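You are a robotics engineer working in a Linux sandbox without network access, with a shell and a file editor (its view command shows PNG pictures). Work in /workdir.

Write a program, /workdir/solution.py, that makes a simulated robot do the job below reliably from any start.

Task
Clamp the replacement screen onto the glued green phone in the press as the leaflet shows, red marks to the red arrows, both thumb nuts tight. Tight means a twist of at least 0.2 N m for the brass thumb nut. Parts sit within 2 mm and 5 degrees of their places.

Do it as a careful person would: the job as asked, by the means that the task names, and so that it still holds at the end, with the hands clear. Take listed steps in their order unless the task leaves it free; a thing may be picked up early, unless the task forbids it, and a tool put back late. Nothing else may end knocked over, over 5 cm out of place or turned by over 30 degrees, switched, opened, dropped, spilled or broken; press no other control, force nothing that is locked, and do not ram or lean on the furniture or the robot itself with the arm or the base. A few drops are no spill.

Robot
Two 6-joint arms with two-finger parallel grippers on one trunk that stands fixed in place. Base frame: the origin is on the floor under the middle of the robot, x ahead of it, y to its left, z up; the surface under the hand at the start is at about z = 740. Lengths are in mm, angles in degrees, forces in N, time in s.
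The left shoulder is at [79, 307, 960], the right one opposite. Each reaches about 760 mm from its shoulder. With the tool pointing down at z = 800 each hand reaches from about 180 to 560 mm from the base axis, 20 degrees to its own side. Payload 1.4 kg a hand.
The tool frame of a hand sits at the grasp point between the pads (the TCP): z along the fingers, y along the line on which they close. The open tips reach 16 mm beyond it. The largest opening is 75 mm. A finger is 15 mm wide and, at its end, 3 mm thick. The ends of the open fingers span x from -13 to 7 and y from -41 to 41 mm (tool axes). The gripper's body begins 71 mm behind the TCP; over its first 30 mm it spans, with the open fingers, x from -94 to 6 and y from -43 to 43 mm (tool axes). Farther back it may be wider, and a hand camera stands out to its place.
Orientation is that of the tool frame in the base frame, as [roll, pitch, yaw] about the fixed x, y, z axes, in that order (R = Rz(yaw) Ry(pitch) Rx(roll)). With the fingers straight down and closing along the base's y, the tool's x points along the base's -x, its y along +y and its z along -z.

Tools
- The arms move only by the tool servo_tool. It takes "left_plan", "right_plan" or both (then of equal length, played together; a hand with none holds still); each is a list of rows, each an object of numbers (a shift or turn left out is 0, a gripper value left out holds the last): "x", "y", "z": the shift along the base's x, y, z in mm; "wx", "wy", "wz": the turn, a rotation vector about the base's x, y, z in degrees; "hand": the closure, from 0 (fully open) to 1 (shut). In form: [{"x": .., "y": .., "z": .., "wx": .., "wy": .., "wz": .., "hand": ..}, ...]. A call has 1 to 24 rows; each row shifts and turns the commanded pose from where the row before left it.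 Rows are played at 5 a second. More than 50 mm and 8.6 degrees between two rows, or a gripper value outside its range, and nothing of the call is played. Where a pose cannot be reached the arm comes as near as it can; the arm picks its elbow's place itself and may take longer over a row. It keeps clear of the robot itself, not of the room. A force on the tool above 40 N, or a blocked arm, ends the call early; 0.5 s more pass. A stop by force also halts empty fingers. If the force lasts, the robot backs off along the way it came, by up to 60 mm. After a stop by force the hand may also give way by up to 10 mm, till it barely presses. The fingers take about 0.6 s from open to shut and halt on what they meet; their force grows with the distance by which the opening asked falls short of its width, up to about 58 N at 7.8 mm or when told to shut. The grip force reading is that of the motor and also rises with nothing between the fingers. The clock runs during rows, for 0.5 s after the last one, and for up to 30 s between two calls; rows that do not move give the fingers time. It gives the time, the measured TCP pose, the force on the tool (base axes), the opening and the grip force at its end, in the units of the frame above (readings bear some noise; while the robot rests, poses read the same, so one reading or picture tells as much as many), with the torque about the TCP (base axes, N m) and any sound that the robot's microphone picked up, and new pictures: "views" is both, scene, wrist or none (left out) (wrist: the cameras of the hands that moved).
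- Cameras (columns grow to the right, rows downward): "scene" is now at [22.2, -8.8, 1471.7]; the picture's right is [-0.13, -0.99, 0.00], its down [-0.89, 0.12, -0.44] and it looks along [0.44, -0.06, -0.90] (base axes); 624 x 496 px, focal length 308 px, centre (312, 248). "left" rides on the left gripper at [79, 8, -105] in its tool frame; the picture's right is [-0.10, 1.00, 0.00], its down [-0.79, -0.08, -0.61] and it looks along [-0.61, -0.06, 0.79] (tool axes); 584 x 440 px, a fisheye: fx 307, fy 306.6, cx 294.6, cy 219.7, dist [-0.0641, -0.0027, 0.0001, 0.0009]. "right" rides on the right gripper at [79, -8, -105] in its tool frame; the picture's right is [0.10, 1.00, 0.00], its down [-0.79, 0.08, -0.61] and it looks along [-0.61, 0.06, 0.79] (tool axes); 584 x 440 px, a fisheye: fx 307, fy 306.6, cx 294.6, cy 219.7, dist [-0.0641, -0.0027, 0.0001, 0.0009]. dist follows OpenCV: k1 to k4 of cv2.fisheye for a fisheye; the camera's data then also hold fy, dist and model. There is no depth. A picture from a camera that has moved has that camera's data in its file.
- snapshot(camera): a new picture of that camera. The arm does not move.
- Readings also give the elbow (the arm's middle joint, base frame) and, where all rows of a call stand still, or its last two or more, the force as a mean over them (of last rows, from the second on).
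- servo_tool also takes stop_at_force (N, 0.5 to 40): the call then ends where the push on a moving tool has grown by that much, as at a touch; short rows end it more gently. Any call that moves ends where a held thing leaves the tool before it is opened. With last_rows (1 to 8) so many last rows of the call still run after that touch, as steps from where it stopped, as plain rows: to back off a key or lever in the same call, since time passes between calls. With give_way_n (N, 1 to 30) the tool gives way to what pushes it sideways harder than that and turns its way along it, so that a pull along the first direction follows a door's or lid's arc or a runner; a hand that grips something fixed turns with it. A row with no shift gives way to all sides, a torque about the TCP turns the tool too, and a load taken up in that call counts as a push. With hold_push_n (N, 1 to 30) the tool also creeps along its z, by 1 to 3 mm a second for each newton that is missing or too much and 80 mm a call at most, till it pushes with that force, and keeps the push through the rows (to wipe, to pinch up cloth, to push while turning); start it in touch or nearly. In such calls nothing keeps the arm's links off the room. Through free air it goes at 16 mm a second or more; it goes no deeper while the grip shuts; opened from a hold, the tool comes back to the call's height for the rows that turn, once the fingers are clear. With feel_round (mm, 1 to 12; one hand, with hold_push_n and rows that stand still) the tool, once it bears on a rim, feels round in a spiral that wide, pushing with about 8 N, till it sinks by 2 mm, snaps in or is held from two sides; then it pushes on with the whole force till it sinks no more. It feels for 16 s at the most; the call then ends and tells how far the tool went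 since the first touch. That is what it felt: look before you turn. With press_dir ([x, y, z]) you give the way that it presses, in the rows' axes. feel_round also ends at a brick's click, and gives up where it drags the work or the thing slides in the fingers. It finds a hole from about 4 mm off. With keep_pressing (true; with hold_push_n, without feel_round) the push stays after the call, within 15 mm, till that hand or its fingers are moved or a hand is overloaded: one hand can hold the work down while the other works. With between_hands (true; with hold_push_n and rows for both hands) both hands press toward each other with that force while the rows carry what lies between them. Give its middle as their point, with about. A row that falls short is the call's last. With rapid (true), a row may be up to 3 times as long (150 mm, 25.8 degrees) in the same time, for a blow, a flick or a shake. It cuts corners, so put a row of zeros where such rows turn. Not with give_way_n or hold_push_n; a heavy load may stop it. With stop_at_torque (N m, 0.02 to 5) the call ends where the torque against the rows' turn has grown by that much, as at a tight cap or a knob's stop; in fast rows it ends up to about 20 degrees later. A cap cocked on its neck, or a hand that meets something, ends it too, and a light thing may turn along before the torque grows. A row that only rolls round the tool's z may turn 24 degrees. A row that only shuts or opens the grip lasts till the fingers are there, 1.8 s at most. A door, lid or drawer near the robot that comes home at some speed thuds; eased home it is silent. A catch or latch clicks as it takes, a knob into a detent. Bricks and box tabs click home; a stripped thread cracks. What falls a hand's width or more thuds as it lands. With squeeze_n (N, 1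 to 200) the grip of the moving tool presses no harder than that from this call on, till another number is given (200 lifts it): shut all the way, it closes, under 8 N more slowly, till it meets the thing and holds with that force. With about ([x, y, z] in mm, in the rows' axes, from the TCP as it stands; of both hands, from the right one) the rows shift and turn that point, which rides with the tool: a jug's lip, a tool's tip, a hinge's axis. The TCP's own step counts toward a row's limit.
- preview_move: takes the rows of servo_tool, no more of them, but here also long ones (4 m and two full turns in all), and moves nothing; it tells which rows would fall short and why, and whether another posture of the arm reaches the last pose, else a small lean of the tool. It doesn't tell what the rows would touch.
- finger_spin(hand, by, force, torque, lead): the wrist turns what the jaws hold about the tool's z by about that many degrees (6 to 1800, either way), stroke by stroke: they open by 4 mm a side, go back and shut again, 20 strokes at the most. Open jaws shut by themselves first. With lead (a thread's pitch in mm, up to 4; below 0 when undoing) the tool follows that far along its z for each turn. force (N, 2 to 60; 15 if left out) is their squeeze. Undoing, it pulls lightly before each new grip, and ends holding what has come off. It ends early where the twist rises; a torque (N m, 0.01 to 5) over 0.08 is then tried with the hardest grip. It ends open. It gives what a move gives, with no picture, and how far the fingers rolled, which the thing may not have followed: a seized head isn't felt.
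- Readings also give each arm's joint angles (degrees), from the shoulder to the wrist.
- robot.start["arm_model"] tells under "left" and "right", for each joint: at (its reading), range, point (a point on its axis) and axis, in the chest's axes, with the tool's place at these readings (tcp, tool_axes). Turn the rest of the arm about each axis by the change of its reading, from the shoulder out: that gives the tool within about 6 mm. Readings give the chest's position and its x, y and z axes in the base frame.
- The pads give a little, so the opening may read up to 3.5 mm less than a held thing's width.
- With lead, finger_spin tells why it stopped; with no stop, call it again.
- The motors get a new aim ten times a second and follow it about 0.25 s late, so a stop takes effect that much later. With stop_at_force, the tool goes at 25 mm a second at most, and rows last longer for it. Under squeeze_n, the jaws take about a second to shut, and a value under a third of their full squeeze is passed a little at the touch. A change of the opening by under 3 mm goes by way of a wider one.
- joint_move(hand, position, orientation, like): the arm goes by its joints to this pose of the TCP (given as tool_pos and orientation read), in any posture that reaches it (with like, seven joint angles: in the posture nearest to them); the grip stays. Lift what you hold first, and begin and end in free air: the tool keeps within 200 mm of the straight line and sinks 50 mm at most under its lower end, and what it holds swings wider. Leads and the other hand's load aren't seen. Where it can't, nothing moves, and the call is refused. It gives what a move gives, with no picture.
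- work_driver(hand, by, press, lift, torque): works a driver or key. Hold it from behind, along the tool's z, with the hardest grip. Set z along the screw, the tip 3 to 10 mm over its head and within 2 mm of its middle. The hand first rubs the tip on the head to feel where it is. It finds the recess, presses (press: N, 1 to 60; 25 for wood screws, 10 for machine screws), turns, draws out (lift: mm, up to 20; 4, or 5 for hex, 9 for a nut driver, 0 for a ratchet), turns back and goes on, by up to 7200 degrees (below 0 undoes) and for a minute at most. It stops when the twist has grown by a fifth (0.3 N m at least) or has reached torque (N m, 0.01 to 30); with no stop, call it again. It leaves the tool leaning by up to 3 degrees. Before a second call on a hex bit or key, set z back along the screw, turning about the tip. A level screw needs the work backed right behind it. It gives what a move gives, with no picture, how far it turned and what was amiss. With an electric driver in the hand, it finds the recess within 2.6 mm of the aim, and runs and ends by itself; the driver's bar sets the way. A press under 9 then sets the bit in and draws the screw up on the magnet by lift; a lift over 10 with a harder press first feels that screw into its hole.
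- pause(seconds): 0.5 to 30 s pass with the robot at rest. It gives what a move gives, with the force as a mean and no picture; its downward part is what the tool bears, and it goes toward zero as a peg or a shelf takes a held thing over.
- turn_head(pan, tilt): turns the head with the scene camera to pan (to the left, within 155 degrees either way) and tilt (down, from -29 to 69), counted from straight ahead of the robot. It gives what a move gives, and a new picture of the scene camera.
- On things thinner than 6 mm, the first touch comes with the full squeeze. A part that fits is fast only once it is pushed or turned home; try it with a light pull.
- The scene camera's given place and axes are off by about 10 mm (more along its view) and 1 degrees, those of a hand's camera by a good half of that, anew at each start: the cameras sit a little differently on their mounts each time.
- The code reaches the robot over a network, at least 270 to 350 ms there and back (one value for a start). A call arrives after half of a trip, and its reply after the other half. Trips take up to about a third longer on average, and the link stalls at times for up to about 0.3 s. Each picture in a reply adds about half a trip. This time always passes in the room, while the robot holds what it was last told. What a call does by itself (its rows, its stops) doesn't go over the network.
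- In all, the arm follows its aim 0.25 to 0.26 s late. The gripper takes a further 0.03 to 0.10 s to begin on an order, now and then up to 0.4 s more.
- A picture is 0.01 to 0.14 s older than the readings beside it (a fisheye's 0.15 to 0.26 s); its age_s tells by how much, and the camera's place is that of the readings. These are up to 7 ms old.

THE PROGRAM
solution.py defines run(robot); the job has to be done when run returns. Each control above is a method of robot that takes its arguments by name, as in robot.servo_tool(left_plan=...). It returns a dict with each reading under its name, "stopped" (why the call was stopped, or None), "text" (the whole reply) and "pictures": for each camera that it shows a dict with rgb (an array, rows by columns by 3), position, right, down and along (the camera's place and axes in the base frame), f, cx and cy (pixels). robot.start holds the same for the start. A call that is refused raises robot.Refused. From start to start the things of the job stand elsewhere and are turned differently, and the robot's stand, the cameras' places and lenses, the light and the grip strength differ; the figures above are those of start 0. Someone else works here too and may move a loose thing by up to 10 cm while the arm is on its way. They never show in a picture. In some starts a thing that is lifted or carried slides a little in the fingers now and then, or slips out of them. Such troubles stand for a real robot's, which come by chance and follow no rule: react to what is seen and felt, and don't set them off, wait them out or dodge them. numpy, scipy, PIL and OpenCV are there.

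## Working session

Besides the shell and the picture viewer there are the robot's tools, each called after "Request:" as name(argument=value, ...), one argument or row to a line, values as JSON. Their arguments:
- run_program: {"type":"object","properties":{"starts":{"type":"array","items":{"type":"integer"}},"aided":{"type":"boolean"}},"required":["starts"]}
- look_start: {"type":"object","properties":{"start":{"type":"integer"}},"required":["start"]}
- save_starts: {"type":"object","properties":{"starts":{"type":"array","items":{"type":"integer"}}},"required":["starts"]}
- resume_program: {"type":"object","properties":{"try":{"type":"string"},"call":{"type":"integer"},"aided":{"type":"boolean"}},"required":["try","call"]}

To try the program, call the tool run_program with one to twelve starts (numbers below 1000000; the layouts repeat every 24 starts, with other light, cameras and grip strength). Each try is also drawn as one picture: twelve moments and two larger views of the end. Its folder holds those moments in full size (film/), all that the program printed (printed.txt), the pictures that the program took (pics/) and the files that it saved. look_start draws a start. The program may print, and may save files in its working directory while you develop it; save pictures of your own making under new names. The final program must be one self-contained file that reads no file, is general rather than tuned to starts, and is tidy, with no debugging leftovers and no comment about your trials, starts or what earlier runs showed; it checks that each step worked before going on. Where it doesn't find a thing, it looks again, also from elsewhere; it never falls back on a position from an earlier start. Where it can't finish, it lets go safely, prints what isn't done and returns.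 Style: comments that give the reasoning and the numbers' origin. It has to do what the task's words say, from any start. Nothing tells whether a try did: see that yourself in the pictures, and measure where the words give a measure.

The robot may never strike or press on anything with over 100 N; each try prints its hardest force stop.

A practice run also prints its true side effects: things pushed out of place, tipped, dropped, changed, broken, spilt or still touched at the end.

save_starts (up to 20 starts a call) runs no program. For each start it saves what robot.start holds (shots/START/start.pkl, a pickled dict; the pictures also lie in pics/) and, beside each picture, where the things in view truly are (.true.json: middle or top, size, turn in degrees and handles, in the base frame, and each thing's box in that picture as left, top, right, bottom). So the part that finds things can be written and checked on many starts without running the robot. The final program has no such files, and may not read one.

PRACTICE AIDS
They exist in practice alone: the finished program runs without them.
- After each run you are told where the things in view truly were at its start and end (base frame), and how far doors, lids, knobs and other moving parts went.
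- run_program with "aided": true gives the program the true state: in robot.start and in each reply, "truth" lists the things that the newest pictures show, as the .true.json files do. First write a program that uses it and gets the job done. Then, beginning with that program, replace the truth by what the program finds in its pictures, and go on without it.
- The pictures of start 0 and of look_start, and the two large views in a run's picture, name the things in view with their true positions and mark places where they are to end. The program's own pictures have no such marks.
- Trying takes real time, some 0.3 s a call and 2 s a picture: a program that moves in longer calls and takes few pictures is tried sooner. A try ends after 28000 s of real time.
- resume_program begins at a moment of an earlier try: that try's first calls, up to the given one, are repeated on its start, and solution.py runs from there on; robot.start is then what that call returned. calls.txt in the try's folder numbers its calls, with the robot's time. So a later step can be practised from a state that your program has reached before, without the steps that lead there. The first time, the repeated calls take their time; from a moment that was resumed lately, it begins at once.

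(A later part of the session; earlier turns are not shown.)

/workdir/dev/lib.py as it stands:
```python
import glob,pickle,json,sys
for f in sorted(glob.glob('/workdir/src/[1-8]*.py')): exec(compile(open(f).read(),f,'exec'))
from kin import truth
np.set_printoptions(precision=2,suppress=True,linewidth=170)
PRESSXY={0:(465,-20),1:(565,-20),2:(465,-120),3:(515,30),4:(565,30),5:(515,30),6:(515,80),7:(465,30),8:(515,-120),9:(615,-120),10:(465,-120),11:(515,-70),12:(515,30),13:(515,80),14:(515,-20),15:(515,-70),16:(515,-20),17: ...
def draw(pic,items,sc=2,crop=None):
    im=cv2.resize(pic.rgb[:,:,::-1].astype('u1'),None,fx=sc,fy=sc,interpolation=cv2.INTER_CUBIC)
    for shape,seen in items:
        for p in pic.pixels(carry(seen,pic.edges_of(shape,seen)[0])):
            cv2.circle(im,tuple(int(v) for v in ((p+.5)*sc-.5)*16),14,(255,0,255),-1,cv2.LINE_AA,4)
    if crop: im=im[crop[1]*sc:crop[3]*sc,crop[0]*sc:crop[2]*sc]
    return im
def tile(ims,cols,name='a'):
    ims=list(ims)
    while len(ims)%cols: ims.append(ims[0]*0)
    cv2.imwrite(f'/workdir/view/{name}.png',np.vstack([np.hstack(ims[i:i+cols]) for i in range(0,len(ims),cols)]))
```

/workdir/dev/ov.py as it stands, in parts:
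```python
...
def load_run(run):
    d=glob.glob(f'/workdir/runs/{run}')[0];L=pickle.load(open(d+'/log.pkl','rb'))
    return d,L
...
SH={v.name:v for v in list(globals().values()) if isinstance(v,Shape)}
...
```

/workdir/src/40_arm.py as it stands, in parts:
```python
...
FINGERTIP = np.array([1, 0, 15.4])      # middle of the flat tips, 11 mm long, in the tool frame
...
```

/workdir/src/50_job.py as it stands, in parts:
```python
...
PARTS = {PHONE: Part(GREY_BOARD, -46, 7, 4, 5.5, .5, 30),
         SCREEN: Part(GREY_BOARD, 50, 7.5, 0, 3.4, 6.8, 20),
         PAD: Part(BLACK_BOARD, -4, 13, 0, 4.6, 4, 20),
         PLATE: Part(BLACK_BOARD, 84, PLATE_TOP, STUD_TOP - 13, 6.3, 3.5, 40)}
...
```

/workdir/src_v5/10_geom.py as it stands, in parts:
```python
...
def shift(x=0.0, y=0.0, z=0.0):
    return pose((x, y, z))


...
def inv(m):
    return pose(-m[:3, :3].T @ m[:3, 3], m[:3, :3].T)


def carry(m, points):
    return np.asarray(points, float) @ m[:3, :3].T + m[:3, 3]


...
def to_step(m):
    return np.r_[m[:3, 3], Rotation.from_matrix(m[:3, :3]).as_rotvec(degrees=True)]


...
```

Request:
run_program(
  starts=[8,16,18,41],
  aided=true,
)

```text
start 8: the program ran to its end; ended at 234 s after 138 calls; force stops 0; side effects: sp base is still touched; sp phone is still touched; picture: runs/042_start8/film.png
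truly, at the start (base frame, mm): glued green phone middle [461.0, 229.0, 757.0], turned -125.0 degrees; replacement screen middle [539.0, 173.0, 754.0], turned -125.0 degrees; yellow rubber pad middle [450.0, -442.0, 756.0], turned -82.0 degrees; blue pressure plate middle [538.0, -430.0, 757.0], turned -82.0 degrees; brass thumb nut middle [335.0, -89.0, 747.0], turned -75.0 degrees; brass thumb nut middle [632.0, -384.0, 747.0], turned -91.0 degrees; black press board middle [454.0, -441.0, 747.0], turned -82.0 degrees; grey screen board middle [498.0, 202.0, 746.0], turned -125.0 degrees
truly, at the end (base frame, mm): glued green phone middle [422.0, -40.0, 758.0], turned -86.0 degrees; yellow rubber pad middle [450.0, -442.0, 756.0], turned -82.0 degrees; blue pressure plate middle [538.0, -430.0, 757.0], turned -82.0 degrees; brass thumb nut middle [335.0, -89.0, 747.0], turned -75.0 degrees; brass thumb nut middle [632.0, -384.0, 747.0], turned -91.0 degrees; screen press base middle [422.0, -40.0, 765.0], turned -86.0 degrees; grey screen board middle [498.0, 202.0, 746.0], turned -125.0 degrees; black press board middle [454.0, -441.0, 747.0], turned -82.0 degrees; press leaflet middle [801.0, -4.0, 873.0], turned -96.0 degrees
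ok

start 16: the program ran to its end; ended at 184 s after 106 calls; force stops 0; side effects: sp phone is still touched; picture: runs/042_start16/film.png
truly, at the start (base frame, mm): glued green phone middle [492.0, 300.0, 757.0], turned -102.0 degrees; replacement screen middle [586.0, 281.0, 754.0], turned -102.0 degrees; yellow rubber pad middle [480.0, -279.0, 756.0], turned -94.0 degrees; blue pressure plate middle [567.0, -285.0, 757.0], turned -94.0 degrees; brass thumb nut middle [610.0, -110.0, 747.0], turned 39.0 degrees; brass thumb nut middle [370.0, -231.0, 753.0], turned -138.0 degrees; black press board middle [484.0, -279.0, 747.0], turned -94.0 degrees; screen press base middle [515.0, -20.0, 765.0], turned -90.0 degrees; grey screen board middle [537.0, 291.0, 746.0], turned -102.0 degrees
truly, at the end (base frame, mm): glued green phone middle [458.0, 9.0, 758.0], turned -88.0 degrees; yellow rubber pad middle [480.0, -279.0, 756.0], turned -94.0 degrees; blue pressure plate middle [567.0, -285.0, 757.0], turned -94.0 degrees; brass thumb nut middle [610.0, -110.0, 747.0], turned 39.0 degrees; brass thumb nut middle [370.0, -231.0, 753.0], turned -138.0 degrees; screen press base middle [458.0, 8.0, 765.0], turned -88.0 degrees; grey screen board middle [537.0, 291.0, 746.0], turned -102.0 degrees; black press board middle [484.0, -279.0, 747.0], turned -94.0 degrees; press leaflet middle [766.0, -63.0, 873.0], turned -89.0 degrees
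ok

start 18: the program ran to its end; ended at 325 s after 157 calls; force stops 0; side effects: sp base is still touched; sp phone is still touched; picture: runs/042_start18/film.png
truly, at the start (base frame, mm): glued green phone middle [478.0, 251.0, 757.0], turned -58.0 degrees; replacement screen middle [559.0, 303.0, 754.0], turned -58.0 degrees; yellow rubber pad middle [526.0, -327.0, 756.0], turned -113.0 degrees; blue pressure plate middle [606.0, -362.0, 757.0], turned -113.0 degrees; brass thumb nut middle [424.0, -95.0, 747.0], turned 79.0 degrees; brass thumb nut middle [459.0, -404.0, 753.0], turned 148.0 degrees; screen press base middle [515.0, -20.0, 765.0], turned -90.0 degrees; grey screen board middle [517.0, 276.0, 746.0], turned -58.0 degrees; black press board middle [529.0, -329.0, 747.0], turned -113.0 degrees
truly, at the end (base frame, mm): glued green phone middle [470.0, -14.0, 763.0], turned -90.0 degrees; yellow rubber pad middle [526.0, -327.0, 756.0], turned -113.0 degrees; blue pressure plate middle [606.0, -362.0, 757.0], turned -113.0 degrees; brass thumb nut middle [429.0, -353.0, 753.0], turned 39.0 degrees; brass thumb nut middle [459.0, -404.0, 753.0], turned 148.0 degrees; screen press base middle [462.0, -9.0, 765.0], turned -89.0 degrees; grey screen board middle [517.0, 276.0, 746.0], turned -58.0 degrees; black press board middle [529.0, -329.0, 747.0], turned -113.0 degrees; press leaflet middle [840.0, 46.0, 873.0], turned -88.0 degrees
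ok

start 41: the program ran to its end; ended at 318 s after 163 calls; force stops 0; side effects: sp base is still touched; sp phone is still touched; picture: runs/042_start41/film.png
truly, at the start (base frame, mm): glued green phone middle [486.0, 142.0, 757.0], turned -72.0 degrees; replacement screen middle [577.0, 172.0, 754.0], turned -72.0 degrees; yellow rubber pad middle [449.0, -444.0, 756.0], turned -95.0 degrees; blue pressure plate middle [537.0, -452.0, 757.0], turned -95.0 degrees; brass thumb nut middle [613.0, -158.0, 747.0], turned 8.0 degrees; brass thumb nut middle [342.0, -368.0, 753.0], turned -157.0 degrees; screen press base middle [515.0, -120.0, 765.0], turned -90.0 degrees; grey screen board middle [529.0, 157.0, 746.0], turned -72.0 degrees; black press board middle [453.0, -445.0, 747.0], turned -95.0 degrees
truly, at the end (base frame, mm): glued green phone middle [401.0, -73.0, 761.0], turned -88.0 degrees; replacement screen middle [577.0, 172.0, 754.0], turned -72.0 degrees; yellow rubber pad middle [449.0, -444.0, 756.0], turned -95.0 degrees; blue pressure plate middle [537.0, -452.0, 757.0], turned -95.0 degrees; brass thumb nut middle [613.0, -158.0, 747.0], turned 8.0 degrees; brass thumb nut middle [342.0, -368.0, 753.0], turned -157.0 degrees; screen press base middle [401.0, -73.0, 765.0], turned -87.0 degrees; black press board middle [453.0, -445.0, 747.0], turned -95.0 degrees; grey screen board middle [529.0, 157.0, 746.0], turned -72.0 degrees; press leaflet middle [812.0, -138.0, 873.0], turned -87.0 degrees
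ok
```

```bash
cd /workdir && grep -hE "^(TRIAL|TROUBLE)" runs/042*/log.txt | sed 's/  */ /g; s/\[ /[/g' | cut -c1-200
```

```text
TRIAL 0 | 0: [-0.4 -0.1 -0.5] 0.9 F4.5 m0.9
TRIAL 1 | 0: [-0.1 -0.2 0.1] 2.1 F0.4 m1.1 | 7: [-0.5 -0.3 -0.1] 1.6 F0.7 m1.0
TRIAL 2 | 0: [0.1 0. 0.2] 1.2 F0.8 m0.9
TRIAL 3 | 0: [-0.4 -0. 0.2] 3.6 F-0.4 m0.6 | 7: [0.1 -0.2 0.3] 1.7 F2.2 m0.3
TRIAL 4 | 0: [-0.2 -0.3 -0.2] 1.4 F3.2 m0.4
TRIAL 5 | 0: [-0.5 -0.3 0.1] 1.6 F0.7 m0.5
TRIAL 6 | 0: [-0.3 -0.4 -0.1] 1.1 F0.6 m0.5
TRIAL 0 | 0: [0.2 -0.3 -0.2] 4.6 F3.2 m1.4 | 7: [-0. -0.2 -0.3] 4.1 F2.7 m1.0 | 12: [-1.1 -0.2 -0.5] 4.4 F3.4 m0.2 | 16: [-0.7 0.1 -0.6] 4.7 F2.7 m0.9
TRIAL 1 | 0: [0. -0. -0.1] 4.6 F3.1 m0.4 | 7: [0.2 0.3 -0.2] 4.6 F1.5 m0.5 | 12: [-0.6 -0.1 -0.5] 4.8 F0.8 m1.0 | 16: [-0.9 -0.7 -0.3] 5.7 F-0.3 m0.2
TRIAL 2 | 0: [-1.2 -0.6 -0.1] 4.9 F3.5 m0.5 | 7: [-0.9 -0.1 -0.2] 4.5 F1.4 m0.4 | 12: [-0.6 -0.5 -0.1] 4.5 F1.0 m0.3 | 16: [-0. -0.9 0.4] 6.5 F1.4 m0.2
TRIAL 3 | 0: [-0. -0. -0.3] 4.9 F1.6 m0.3 | 7: [0.6 0.9 -0.2] 5.3 F2.5 m0.9 | 12: [1.5 -0.3 -0. ] 5.3 F2.7 m1.1 | 16: [0.2 -0.5 -0. ] 8.3 F3.4 m0.5
TRIAL 4 | 0: [1.5 1.1 -0.3] 5.3 F1.7 m1.2 | 7: [1.6 1.3 -0.2] 5.6 F4.9 m0.3 | 12: [1.9 1.9 0.1] 5.7 F3.8 m0.5 | 16: [12.4 3.1 -0.6] 6.4 F4.3 m0.6
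TRIAL 5 | 0: [-0.5 0.4 0.1] 5.6 F1.5 m1.5 | 7: [-0.8 3. 0.2] 6.0 F3.9 m1.1 | 12: [1.3 2.1 -0.3] 6.3 F3.5 m0.8 | 16: [1. 1.5 -0.1] 7.1 F4.5 m0.3
TRIAL 6 | 0: [0.1 0.6 -0.1] 5.6 F3.5 m1.7 | 7: [-0.1 0.6 -0.4] 5.8 F4.0 m0.4 | 12: [1.6 2.8 -1. ] 6.1 F3.0 m0.7 | 16: [4.7 7.7 -0.8] 7.4 F1.7 m0.2
TRIAL 0 | 0: [-1. 0.3 0. ] 3.4 F2.6 m1.7 | 7: [-0.9 0.2 -0.1] 3.7 F0.6 m0.7 | 12: [-0.2 0.4 -0.3] 4.4 F0.6 m0.3 | 16: [-0.8 0.2 -0.2] 5.6 F0.8 m0.6
TRIAL 1 | 0: [0.9 0.6 0.3] 4.0 F0.9 m0.4 | 7: [0.8 0.6 0.2] 4.4 F-0.4 m0.2 | 12: [-0.5 -0.1 0.1] 4.6 F0.6 m0.6 | 16: [-3.4 0. 0.2] 6.8 F1.0 m0.7
TRIAL 2 | 0: [0.9 1.5 0.3] 5.0 F3.7 m1.7 | 7: [0.9 1.4 0.3] 5.6 F1.3 m0.9 | 12: [1.3 -0. 0.5] 5.5 F1.4 m0.5 | 16: [1.1 -0.7 0.5] 5.2 F1.0 m0.3
TRIAL 3 | 0: [-1. -0.3 0.4] 5.0 F2.9 m0.3 | 7: [-0.9 -0.2 0.3] 5.4 F3.8 m0.9 | 12: [0. -0.4 0.5] 5.2 F4.3 m0.4 | 16: [0.5 -1.9 0.4] 4.8 F4.4 m0.8
TRIAL 4 | 0: [-0.4 -0.3 0.1] 5.4 F2.3 m0.5 | 7: [-0.2 -0.2 0.4] 5.3 F5.1 m0.4 | 12: [0.4 -0. 0.4] 4.9 F3.9 m0.9 | 16: [0.5 0.3 0.3] 6.1 F4.2 m0.3
TRIAL 5 | 0: [-0.8 -0.2 -0. ] 4.6 F1.3 m1.0 | 7: [-0.8 -0.1 -0. ] 5.0 F4.0 m0.5 | 12: [0.2 0.7 -0.1] 4.6 F3.4 m0.8 | 16: [-0.1 0.7 -0.1] 5.0 F4.2 m0.1
TRIAL 6 | 0: [-0.4 -0.9 -0.1] 4.3 F2.9 m0.8 | 7: [-0.2 -0.8 -0. ] 4.5 F2.9 m0.5 | 12: [-0.3 -0.1 -0.4] 4.1 F2.2 m0.8 | 16: [-0.4 0.2 -0.2] 4.3 F1.8 m1.0
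TRIAL 0 | 0: [-0.1 -0.4 -0.2] 1.3 F0.6 m1.3
TRIAL 1 | 0: [-0.6 -0.5 0.2] 3.0 F1.2 m0.5 | 7: [-0.3 -0. 0.1] 2.1 F-0.1 m0.8 | 12: [-0.1 0.2 0.1] 4.6 F0.7 m0.7 | 16: [0.1 -0.3 0.2] 4.5 F0.4 m0.9
TRIAL 2 | 0: [-0.4 0. -0.3] 1.7 F0.9 m0.8
TRIAL 3 | 0: [-0.4 -0.2 0.1] 1.9 F-1.0 m0.8 | 7: [0.2 -0.3 0. ] 0.8 F1.7 m0.5
TRIAL 4 | 0: [-0.1 0. -0.3] 0.7 F1.3 m0.3
TRIAL 5 | 0: [0.1 -0.1 0.3] 2.6 F0.5 m0.2 | 7: [0.1 0.2 0.1] 0.8 F2.5 m0.7
TRIAL 6 | 0: [-0.2 -0.2 0.1] 0.8 F1.7 m1.4
```

```bash
cd /workdir && cat > dev/a35.py <<'E'
import sys;sys.path.insert(0,'/workdir/dev')
from ov import *
for run in sys.argv[2:]:
    d,L=load_run(run);name=sys.argv[1];k=0
    for e in L:
        p=[x for x in L if x['n']==e['n'] and x['shape']=='press']
        if e['shape']==name and p and e['opening']<62:
            held=e['mount']@e['seen'];w=SH[name].width/2
            tips=[FINGERTIP+(x,y,0) for x in(-5.5,5.5) for y in(-w,w)]
            rel=inv(p[-1]['seen']@shift(z=PARTS[SH[name]].top))@e['seen']
            if k%6==0 and k<45: print(run[9:],e['n'],to_step(rel).round(1),'tips',carry(inv(held),tips)[:,2].round(1),'low %.1f'%(carry(rel@inv(held),tips)[:,2].min()+7),e['opening'])
            k+=1
E
python3 dev/a35.py phone 042_start18 042_start41 042_start16| sed 's/  */ /g'
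```

```text
18 49 [-4. -3.8 57.8 -0.3 0.9 2. ] tips [ -7.6 -7.9 -9.9 -10.2] low 54.6 58.7
18 61 [ 0.3 -0.2 6.6 0.1 0.2 0.1] tips [ -7.4 -7.9 -9.7 -10.2] low 3.4 58.7
18 73 [-0.7 0.1 4.4 -0.5 0.1 -0.6] tips [ -7.5 -8. -9.9 -10.4] low 0.7 58.7
18 85 [ 0.2 0.3 4.2 -0.1 0.3 -0.2] tips [ -7.5 -8. -9.9 -10.4] low 0.8 58.7
18 97 [-0. 0.7 7.8 0.1 0.1 -0. ] tips [ -7.5 -8. -10.1 -10.5] low 4.3 58.7
18 109 [ 0.7 0.5 7.7 0.3 -0.6 -0.3] tips [ -7.6 -7.9 -10.4 -10.7] low 4.0 58.7
18 121 [-1. -0. 6.2 0.1 0.2 -0. ] tips [ -7.6 -7.9 -10.9 -11.2] low 2.1 58.7
18 133 [-2.8 -1.7 5.9 -0.2 0.3 -0.1] tips [ -7.5 -7.9 -11. -11.4] low 1.4 58.7
41 43 [ 0.3 -5.8 56.7 0.3 1.4 -0.6] tips [ -8.4 -8.5 -10. -10.1] low 53.8 58.8
41 55 [-0.9 0.2 3.1 -0.1 0.5 -0.1] tips [-8.2 -8.2 -9.9 -9.9] low 0.2 58.8
41 67 [ 0.8 0.6 3.6 0.2 -0.7 0.2] tips [ -8.4 -8.6 -10.2 -10.4] low 0.2 58.8
41 79 [0.9 1.5 4.2 0.8 0.4 0.3] tips [ -8.3 -8.5 -10.6 -10.8] low 0.2 58.8
41 91 [ 1.1 1.2 9. -0.3 -0.3 -0.1] tips [ -8.5 -8.9 -10.7 -11. ] low 4.8 58.8
41 103 [ 3.9 2.7 11.1 0.2 -1.4 -0.1] tips [ -8.5 -8.9 -10.6 -11. ] low 7.1 58.8
41 115 [-2.5 0.8 5.2 -0.1 0.2 -0. ] tips [ -8.5 -8.9 -10.6 -10.9] low 1.3 58.8
41 127 [ 0.5 0.3 4.5 -0.5 -1.3 0.3] tips [ -8.7 -9. -10.4 -10.8] low 0.3 58.8
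16 40 [-2.6 -2.8 58.2 -0.3 1.2 1.8] tips [-4.9 -4.9 -6.5 -6.5] low 58.6 58.7
16 52 [ 0.2 0.2 6.8 -0. -0.1 0.1] tips [-4.7 -4.9 -6.2 -6.4] low 7.4 58.7
16 64 [-0.5 -0.2 8. 0.3 -0.2 -0.1] tips [-4.5 -5.1 -6.2 -6.7] low 8.4 58.7
16 76 [ 0.3 0.7 5.9 0.2 -0.3 0.1] tips [-4.5 -5.1 -6.3 -6.9] low 6.2 58.7
16 88 [-0.4 -0.4 2.6 -0. -0.1 0.1] tips [-4.5 -5.1 -6.4 -6.9] low 2.7 58.7
16 100 [-0.5 -0.3 1.3 -0.3 0.2 0.1] tips [-4.5 -5. -6.3 -6.8] low 1.3 58.7
```

```bash
cd /workdir && ls && wc -l src/*.py && cat src/10_geom.py src/20_things.py
```

```text
__pycache__
dev
pics
runs
shots
solution.py
src
src_v1
src_v2
src_v3
src_v4
src_v5
start0
view
  112 src/10_geom.py
  160 src/20_things.py
  163 src/30_vision.py
  297 src/40_arm.py
  313 src/50_job.py
  560 src/60_steps.py
   17 src/70_run.py
 1622 total
import itertools
from collections import namedtuple

import cv2
import numpy as np
from scipy.spatial.transform import Rotation


class Trouble(Exception):
    """A step did not work out; the text says what was seen or felt."""


# ---------------------------------------------------------------- poses
# A pose is a 4x4 matrix. A "step" is six numbers: a shift (mm) and a rotation vector (degrees).

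def pose(place=(0, 0, 0), axes=np.eye(3)):
    m = np.eye(4)
    m[:3, :3], m[:3, 3] = axes, place
    return m


def shift(x=0.0, y=0.0, z=0.0):
    return pose((x, y, z))


def turn(axis, degrees):
    c, s = np.cos(np.radians(degrees)), np.sin(np.radians(degrees))
    i, j = {'x': (1, 2), 'y': (2, 0), 'z': (0, 1)}[axis]
    m = np.eye(4)
    m[i, i], m[i, j], m[j, i], m[j, j] = c, -s, s, c
    return m


def inv(m):
    return pose(-m[:3, :3].T @ m[:3, 3], m[:3, :3].T)


def carry(m, points):
    return np.asarray(points, float) @ m[:3, :3].T + m[:3, 3]


def from_step(step):
    return pose(step[:3], Rotation.from_rotvec(step[3:], degrees=True).as_matrix())


def to_step(m):
    return np.r_[m[:3, 3], Rotation.from_matrix(m[:3, :3]).as_rotvec(degrees=True)]


def step_map(m):
    """The matrix that rewrites a small step given in frame m as one in m's parent frame."""
    out = np.kron(np.eye(2), m[:3, :3])
    out[:3, 3:] = np.radians(np.cross(m[:3, 3], m[:3, :3].T).T)
    return out


def slopes_of(function, at):
    """The Jacobian, by small differences."""
    return np.array([function(at + step) - function(at) for step in np.eye(len(at)) * .01]).T / .01


def yaw_of(m):
    return np.degrees(np.arctan2(m[1, 0], m[0, 0]))


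def tilt_of(m):
    return np.degrees(np.arccos(np.clip(m[2, 2], -1, 1)))


def flat(x, y, z, yaw=0.0):
    return shift(x, y, z) @ turn('z', yaw)


def level(m, height=None):
    """The same pose without its tilt, and at another height if one is given."""
    return flat(*m[:2, 3], m[2, 3] if height is None else height, yaw_of(m))


def wrap(degrees):
    return (degrees + 180) % 360 - 180


def apart(a, b):
    """Level distance between two poses."""
    return float(np.hypot(*(a[:2, 3] - b[:2, 3])))


def direction(a, b):
    """The yaw that points from one pose to another."""
    x, y = b[:2, 3] - a[:2, 3]
    return np.degrees(np.arctan2(y, x))


def shadow(points, eye):
    """Where the lines of sight to some points pass through the plane z = 0."""
    return eye[:2] + (points - eye)[..., :2] * eye[2] / (eye[2] - points[..., 2:])


def on_plane(plane, camera, thing):
    """Where a thing appears to be, in a plane's x and y."""
    return shadow((inv(plane) @ thing)[:3, 3], (inv(plane) @ camera)[:3, 3])


def hull_of(*clouds):
    """The area, seen from above, that some point clouds span."""
    return cv2.convexHull(np.vstack(clouds)[:, :2].astype('f4'))


def outside(area, place):
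    """How far a pose lies outside an area; below 0 within it."""
    return -cv2.pointPolygonTest(area, place[:2, 3].tolist(), True)

# ---------------------------------------------------------------- the things
# Sizes were measured in close pictures. Each thing's frame has its origin in the middle of its
# top face and x along its length; the red marks and the red arrows are at the -x end.

TABLE = 740.0           # height of the table, as the robot's description gives it
BOARD_TOP = TABLE + 6   # both boards are 6 mm thick ...
RIB_TOP = TABLE + 13    # ... and carry each part on two ribs, 7 mm high
PRESS_TOP = TABLE + 14.5
RIB_X, RIB_WIDTH = 35.5, 8.0
STUD_X, STUD_TOP, PLATE_TOP = 78.0, 36.5, 21.0           # in the press's frame
NUT_HEIGHT, NUT_HEAD, NUT_RADIUS, HUB_RADIUS = 15.0, 9.0, 13.4, 6.0     # a knurled head on a narrower hub

# An outline is looked for in the mix of red, green and blue in which its inside is the brighter.
MIXES = {'light': (.33, .33, .33), 'dark': (-.4, -.4, -.2), 'red': (1, -.5, -.5), 'green': (-.5, 1, -.5),
         'not green': (.5, -1, .5), 'yellow': (.5, .5, -1), 'blue': (-1, 0, 1), 'not blue': (0, -.5, -.5),
         'glass': (-.4, -.4, -.2), 'brass': (.5, .5, -1), 'steel': (1, 0, -1)}
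GLASS, BRASS, STEEL = map(list(MIXES).index, ('glass', 'brass', 'steel'))


def mixed(rgb, mix):
    grey = rgb @ np.array(list(MIXES.values())[mix], 'f4')
    if mix not in (BRASS, STEEL):
        return grey
    # Bare metal mirrors the room, from near black to near white: only its hue is to be trusted.
    return (np.maximum if mix == BRASS else np.minimum)(grey, 0) * 170 / (rgb.max(-1) + 30)


def box(x0, x1, y0, y1, radius=0.0):
    """Corners of a rectangle, anticlockwise, rounded if a radius is given."""
    r = radius
    middles = [(x1 - r, y1 - r), (x0 + r, y1 - r), (x0 + r, y0 + r), (x1 - r, y0 + r)]
    return np.array([(x + r * np.cos(a), y + r * np.sin(a)) for k, (x, y) in enumerate(middles)
                     for a in np.radians(90 * k + np.linspace(0, 90, 4 if r else 1))])


def circle(x, y, radius, corners=12):
    a = np.linspace(0, 2 * np.pi, corners, endpoint=False)
    return (x, y) + radius / np.cos(np.pi / corners) * np.c_[np.cos(a), np.sin(a)]


def outline(corners, mix, z=0.0, wall=0.0, spacing=3.0):
    """Sample points along a level outline: place, direction, mix, height of the wall below."""
    corners = np.array(corners, float)
    if cv2.contourArea(corners.astype('f4'), True) < 0:
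        corners = corners[::-1]
    samples = []
    for a, b in zip(corners, np.roll(corners, -1, 0)):
        length = np.linalg.norm(b - a)
        count = max(1, int(length / spacing))
        for t in (np.arange(count) + .5) / count:
            samples.append([*(a + t * (b - a)), z, *(b - a) / length, 0, list(MIXES).index(mix), wall])
    return samples


class Shape:
    """What the cameras can see of a thing: its rim, its thickness and its edges."""

    def __init__(self, name, rim, height, samples):
        self.name, self.rim, self.height = name, np.array(rim, float), height
        self.length, self.width = np.ptp(self.rim, axis=0)
        self.samples = samples = np.array(samples, float)
        self.points, self.along = samples[:, :3], samples[:, 3:6]
        self.mix, self.wall = samples[:, 6].astype(int), samples[:, 7]

    def at(self, place):
        """The thing's body, as a point cloud, when it has that pose."""
        top = np.array(outline(self.rim, 'light', spacing=6))[:, :3]
        return carry(place, np.r_[top, top - (0, 0, self.height)])


def press_shape():
    rim = box(-95, 95, -46, 46, 6)
    edges = outline(rim, 'dark', -.7, 14, 6)
    corner = np.array([(34, 37.5), (68, 37.5), (68, 12.5), (63, 12.5), (63, 30.5), (34, 30.5)])
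    for side in (-1, 1):
        edges += outline(corner * (1, side), 'light', 4) + outline(corner * (-1, side), 'light', 4)
        edges += outline([(-91, 28.2 * side), (-91, 39.8 * side), (-78.4, 34 * side)], 'red', .1)
    return Shape('press', rim, 15, edges)


def phone_shape():
    rim = box(-62.2, 61.8, -29.5, 29.5, 7)
    return Shape('phone', rim, 7,
                 outline(rim, 'green', 0, 6) + outline(box(-60.4, 60, -27.7, 27.7, 5), 'not green', -.7)
                 + outline(box(-46.5, -29.4, -22.8, 2.9), 'red', -2.2) + outline(box(-57, -53.3, -7, 7), 'red', -2.2)
                 + outline(box(-24.7, 41.5, -21.8, 21.8), 'dark', -2.2) + outline(box(45.8, 52.4, -7, 7), 'dark', -2.2))


def screen_shapes():
    """The whole screen, and only its red mark, slit and lens, which show on any background."""
    rim = box(-60, 60, -27.5, 27.5, 5)
    marks = (outline(box(-58.1, -49.45, -23.4, -10.7), 'red', spacing=1.5)
             + outline(box(-55, -53.35, -6.4, 6.4), 'light', spacing=1.5)
             + outline(circle(-54.15, 14.75, 1.3), 'light'))
    return Shape('screen', rim, 2, outline(rim, 'glass', 0, 2) + marks), Shape("screen's mark", rim, 2, marks)


def pad_shape():
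    rim = box(-58.4, 58.4, -26.7, 26.7, 5)
    return Shape('pad', rim, 6, outline(rim, 'yellow', 0, 6))


def plate_shape():
    half = np.array([(61.3, -26.9), (87.7, -13), (87.7, 13), (61.3, 26.9)])
    rim = np.r_[half, -half]
    holes = [outline(circle(x, 0, 4), 'not blue') for x in (-STUD_X, STUD_X)]
    return Shape('plate', rim, 8, outline(rim, 'blue', 0, 8) + holes[0] + holes[1])


def nut_shape():
    rim = circle(0, 0, NUT_RADIUS, 36)
    return Shape('nut', rim, NUT_HEIGHT, outline(rim, 'brass', -.4, NUT_HEAD) + outline(circle(0, 0, 3, 8), 'dark'))


def nut_silhouette(lie, eye):
    """How a nut with this pose appears from there, drawn on the plane z = 0."""
    head, hub = (hull_of(shadow(carry(lie, [(x, y, z) for x, y in circle(0, 0, radius, 36) for z in (0, -height)]), eye))
                 for radius, height in ((NUT_RADIUS, NUT_HEAD), (HUB_RADIUS, NUT_HEIGHT)))
    samples = [sample for one, other in ((head, hub), (hub, head)) for sample in outline(one[:, 0], 'brass', spacing=1.5)
               if outside(other, shift(*sample[:2])) > 0]
    return Shape('nut', head[:, 0], NUT_HEIGHT, samples)


def nut_top_shape():
    """Only the hole and the far rim, seen from -x: over the press the near wall mirrors the plate."""
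    rim = circle(0, 0, NUT_RADIUS, 36)
    hole = np.array(outline(circle(0, 0, 2.8, 10), 'brass')) * (1, 1, 1, -1, -1, 1, 1, 1)
    return Shape("nut's top", rim, NUT_HEIGHT, [*hole, *(s for s in outline(rim, 'brass', -.4) if s[0] > -3)])


def stud_shape():
    """A stud as it shows against the plate, on an upright plane (y up) through its hole's near edge."""
    rim = np.r_[[(-3, 9)], circle(0, 3, 2.9)[6:], [(3, 3), (3, 9)]]
    return Shape('stud', rim, 0, [sample for sample in outline(rim, 'steel', spacing=1) if sample[1] < 9])


def board_shape(name, length, width):
    rim = box(-length / 2, length / 2, -width / 2, width / 2, 8)
    return Shape(name, rim, 6, outline(rim, 'dark', -.5, 5, 6))


def finger_shape(opening):
    """The silhouette of both fingers in the tool frame: up the outside, over the tip, down the back."""
    line = np.array([(4.8, 24.9, -67), (7.2, 23.1, -50.1), (7, 7.5, -12.3), (6.9, 2.65, 15.8), (6, 0, 15.3),
                     (-4.4, 0, 15.4), (-16.7, -.1, 1), (-54.8, 2.5, -41)]) + (0, opening / 2, 0)
    samples = []
    for side in (1, -1):
        for a, b, count in zip(line * (1, side, 1), line[1:] * (1, side, 1), (5, 14, 14, 3, 4, 10, 14)):
            for t in np.linspace(0, 1, count + 4)[2:-2]:
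                samples.append([*(a + t * (b - a)), *side * (b - a) / np.linalg.norm(b - a),
                                list(MIXES).index('dark'), 0])
    return Shape('fingers', line[:, :2], 0, samples)


PRESS, STUD, NUT, NUT_TOP = press_shape(), stud_shape(), nut_shape(), nut_top_shape()
PHONE, PAD, PLATE = phone_shape(), pad_shape(), plate_shape()
SCREEN, SCREEN_MARKS = screen_shapes()
GREY_BOARD, BLACK_BOARD = board_shape('grey board', 190, 220), board_shape('black board', 220, 260)
```

```bash
cd /workdir && cat src/30_vision.py
```

```text
# ---------------------------------------------------------------- pictures

class Fit:
    """A thing's pose in a camera's frame, how sure it is, and how well the edges agree."""

    def __init__(self, seen, information, hits, visible):
        self.seen, self.information, self.hits = seen, information, hits
        self.share = hits / max(visible, 1)


class Picture:
    def __init__(self, shot):
        self.rgb = shot['rgb'].astype('f4')
        axes = np.array([shot['right'], shot['down'], shot['along']]).T
        self.camera = pose(shot['position'], Rotation.from_matrix(axes).as_matrix())
        self.focal = np.array([shot['f'], shot.get('fy', shot['f'])])
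        self.centre = np.array([shot['cx'], shot['cy']])
        self.dist = shot.get('dist')
        # The lens blurs light, not grey values: only with the gamma undone does an edge stay put.
        self.light = 255 * (self.rgb / 255) ** 2.2
        self.hidden = np.ones(self.rgb.shape[:2], 'u1')
        self.hidden[3:-3, 3:-3] = 0
        if self.dist is not None:       # a fisheye's picture ends 300 px from its centre
            rows, columns = np.indices(self.hidden.shape)
            self.hidden[np.hypot(columns - self.centre[0], rows - self.centre[1]) > 300] = 1

    def pixels(self, points):
        """Where points given in the camera's frame lie in the picture."""
        if self.dist is None:
            return points[..., :2] / np.maximum(points[..., 2:], 1) * self.focal + self.centre
        radius = np.linalg.norm(points[..., :2], axis=-1, keepdims=True) + 1e-9
        angle = np.arctan2(radius, points[..., 2:])
        bent = angle * np.polyval([*self.dist[::-1], 1], angle ** 2)
        return points[..., :2] / radius * bent * self.focal + self.centre

    @staticmethod
    def sample(image, pixels, how=cv2.INTER_LINEAR):
        return cv2.remap(image, pixels.astype('f4'), None, how, borderMode=cv2.BORDER_REPLICATE)

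    def mask(self, covers):
        """The pixels that are lost to the picture's border or to bodies (point clouds) in the way."""
        hidden = np.zeros_like(self.hidden)
        for points in covers:
            cv2.fillConvexPoly(hidden, cv2.convexHull(self.pixels(points).round().astype('i4')), 1)
        return cv2.dilate(hidden, np.ones((5, 5), 'u1')) | self.hidden

    def edges_of(self, shape, seen):
        """A shape's edges for this view: a wall that faces the camera shows its foot as well."""
        foot = shape.points - shape.wall[:, None] * (0, 0, 1)
        facing = ((inv(seen)[:3, 3] - shape.points) * np.cross(shape.along, (0, 0, 1))).sum(1) > 0
        top_px, normal = self.normals(seen, shape.points, shape.along)
        wall_px = facing * np.abs(((self.pixels(carry(seen, foot)) - top_px) * normal).sum(1))
        # The two edges of a wall under 3 px wide blur into one, about halfway down.
        blurred = (wall_px > 0) & (wall_px < 3)
        top = np.where(blurred[:, None], (shape.points + foot) / 2, shape.points)
        both = wall_px >= 3
        weight = np.where(blurred, 1 / (1 + wall_px ** 2), np.where(both, .5, 1))
        mirrored = both & (shape.mix == BRASS)      # nothing sure parts a brass wall from its top
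        return (np.r_[top, foot[both]], np.r_[shape.along, shape.along[both]],
                np.r_[shape.mix, shape.mix[both]], np.r_[weight * ~mirrored, weight[both]])

    def normals(self, seen, points, along):
        px = self.pixels(carry(seen, points))
        d = self.pixels(carry(seen, points + .1 * along)) - px
        return px, d[:, ::-1] * (-1, 1) / (np.linalg.norm(d, axis=1, keepdims=True) + 1e-9)

    def find_edges(self, px, normal, mix, reach):
        """Along each outward normal, the offset (px) of the nearest strong step, and if there is one."""
        ticks = np.arange(-reach - 3, reach + 3.1, .5)
        line = px[:, None] + ticks[None, :, None] * normal[:, None]
        sideways = (normal[:, ::-1] * (-1, 1))[:, None]
        grey, light = np.zeros((2, len(px), len(ticks)))
        for m in set(mix):
            for aside in (-1, 0, 1):    # three lines side by side average the grain away
                spots = (line + aside * sideways)[mix == m]
                grey[mix == m] += mixed(self.sample(self.rgb, spots, cv2.INTER_CUBIC), m) / 3
                light[mix == m] += mixed(self.sample(self.rgb if m >= BRASS else self.light, spots, cv2.INTER_CUBIC), m)
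        glare = (mix == GLASS) & (grey[:, 0] < -200)        # where black glass mirrors a lamp
        grey[glare], light[glare] = -grey[glare], -light[glare]
        fall = grey[:, 4:-8] - grey[:, 8:-4]
        best = np.argmax(fall * np.exp(-.5 * (ticks[6:-6] / reach) ** 2), 1)
        rows = np.arange(len(px))
        near = best[:, None] + 6 + np.arange(-4, 5)
        slope = light[rows[:, None], near - 1] - light[rows[:, None], near + 1]
        slope = np.maximum(slope - .4 * slope.max(1, keepdims=True), 1e-9)
        found = (fall[rows, best] > 4) & (best > 0) & (best < fall.shape[1] - 1)
        return (slope * ticks[near]).sum(1) / slope.sum(1), found

    def fit(self, shape, start, expected, spread, covers=(), reaches=(6, 4, 3, 2, 2)):
        """Draws a shape's edges onto the picture's. spread: covariance of a step from `expected`."""
        hidden, prior, seen = self.mask(covers), np.linalg.inv(spread), start
        for reach in reaches:
            points, along, mix, weight = self.edges_of(shape, seen)
            px, normal = self.normals(seen, points, along)
            visible = self.sample(hidden, px[None], cv2.INTER_NEAREST)[0] == 0
            offset, found = self.find_edges(px, normal, mix, reach)
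            found &= visible
            slopes = np.array([((self.pixels(carry(seen @ from_step(step), points)) - px) * normal).sum(1)
                               for step in np.eye(6) * .01]).T / .01
            strayed, step = to_step(inv(expected) @ seen), np.zeros(6)
            for scale in np.geomspace(reach, reach / 5, 5):     # outliers lose their say by and by
                say = found * weight / (1 + ((offset - slopes @ step) / scale) ** 2)
                information = slopes.T @ (slopes * say[:, None])
                step = np.linalg.solve(information + prior, slopes.T @ (say * offset) - prior @ strayed)
            seen = seen @ from_step(step)
        hit = found & (np.abs(offset - slopes @ step) < np.where(mix == BRASS, 1.6, .8))    # hues bleed
        return Fit(seen, information, weight[hit].sum(), weight[visible].sum())

    def from_above(self, plane, half_x, half_y, cell, covers=()):
        """The picture laid flat on a plane (given in the camera's frame); columns run along its x."""
        x, y = np.meshgrid(np.arange(-half_x, half_x, cell), np.arange(-half_y, half_y, cell))
        px = self.pixels(carry(plane, np.dstack([x, y, 0 * x])))
        return (self.sample(self.rgb, px, cv2.INTER_CUBIC),
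                self.sample(self.mask(covers), px, cv2.INTER_NEAREST) == 0)

    def search(self, shape, plane, reach, yaws, cell, scales=(1,), covers=()):
        """Slides a shape's edges over a plane. Gives the best score (0 to 1) and its pose."""
        spots = {yaw: shadow(carry(turn('z', yaw), shape.points), inv(plane)[:3, 3]) for yaw in yaws}
        size = int(np.abs(list(spots.values())).max() * max(scales) / cell) + 2
        half = (np.ceil(np.array(reach) / cell) + size) * cell
        image, visible = self.from_above(plane, *half, cell, covers)
        used, slopes = sorted(set(shape.mix)), []
        for m in used:
            dy, dx = np.gradient(cv2.GaussianBlur(mixed(image, m), (0, 0), 1))
            # Above some 3 grey values a cell only the edge's direction counts, so the light doesn't.
            slopes += [(d * visible / np.sqrt(dx ** 2 + dy ** 2 + 9)).astype('f4') for d in (dx, dy)]
        layer = 2 * np.searchsorted(used, shape.mix)
        best = (-1, plane)
        for scale in scales:
            for yaw in yaws:
                column, row = (spots[yaw] * scale / cell + size).round().astype(int).T
                inward = carry(turn('z', yaw + 90), shape.along)
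                pattern = np.zeros((len(slopes), 2 * size + 1, 2 * size + 1), 'f4')
                np.add.at(pattern, (layer, row, column), inward[:, 0])
                np.add.at(pattern, (layer + 1, row, column), inward[:, 1])
                scores = sum(cv2.matchTemplate(s, p, cv2.TM_CCORR) for s, p in zip(slopes, pattern))
                _, score, _, where = cv2.minMaxLoc(scores / len(layer))
                if score > best[0]:
                    seen = plane @ flat(*((np.array(where) + size) * cell - half), 0, yaw)
                    seen[:3, 3] /= scale        # what looks larger is nearer
                    best = (score, seen)
        return best

    def nut_spots(self, plane, reach, covers=()):
        """Scores and poses of nut-sized discs that are yellower or brighter than all around them."""
        cell = 1.5
        image, visible = self.from_above(plane, *reach, cell, covers)
        red, green, blue = cv2.split(cv2.GaussianBlur(image, (0, 0), 2 / cell))
        looks = np.dstack([np.maximum(green - blue, 0) * 200 / (red + 30), np.minimum(red, green) * .6])

        def shifted(by):
            return np.roll(looks, np.round(by / cell).astype(int), (0, 1))

        steps = [np.maximum(shifted(8 * way) - shifted(21 * way), 0).sum(2) for way in circle(0, 0, 1)]
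        hole = np.min([shifted(7 * way)[..., 1] for way in circle(0, 0, 1, 6)], 0) - looks[..., 1]
        # The leaflet shows nuts too, but on paper that is paler than the table.
        hue, light = np.median(looks[visible], 0)
        paper = cv2.blur(((looks[..., 0] < .6 * hue) & (looks[..., 1] > light)).astype('f4'), (60, 60))
        scores = (np.sort(steps, 0)[:3].mean(0) + np.clip(hole, -15, 15)) * (visible & (red >= blue) & (paper < .25))
        peaks = np.argwhere((scores == cv2.dilate(scores, np.ones((25, 25)))) & (scores > 20))
        return sorted([(scores[tuple(peak)], plane @ shift(*(peak[::-1] * cell - reach))) for peak in peaks],
                      key=lambda spot: -spot[0])
```

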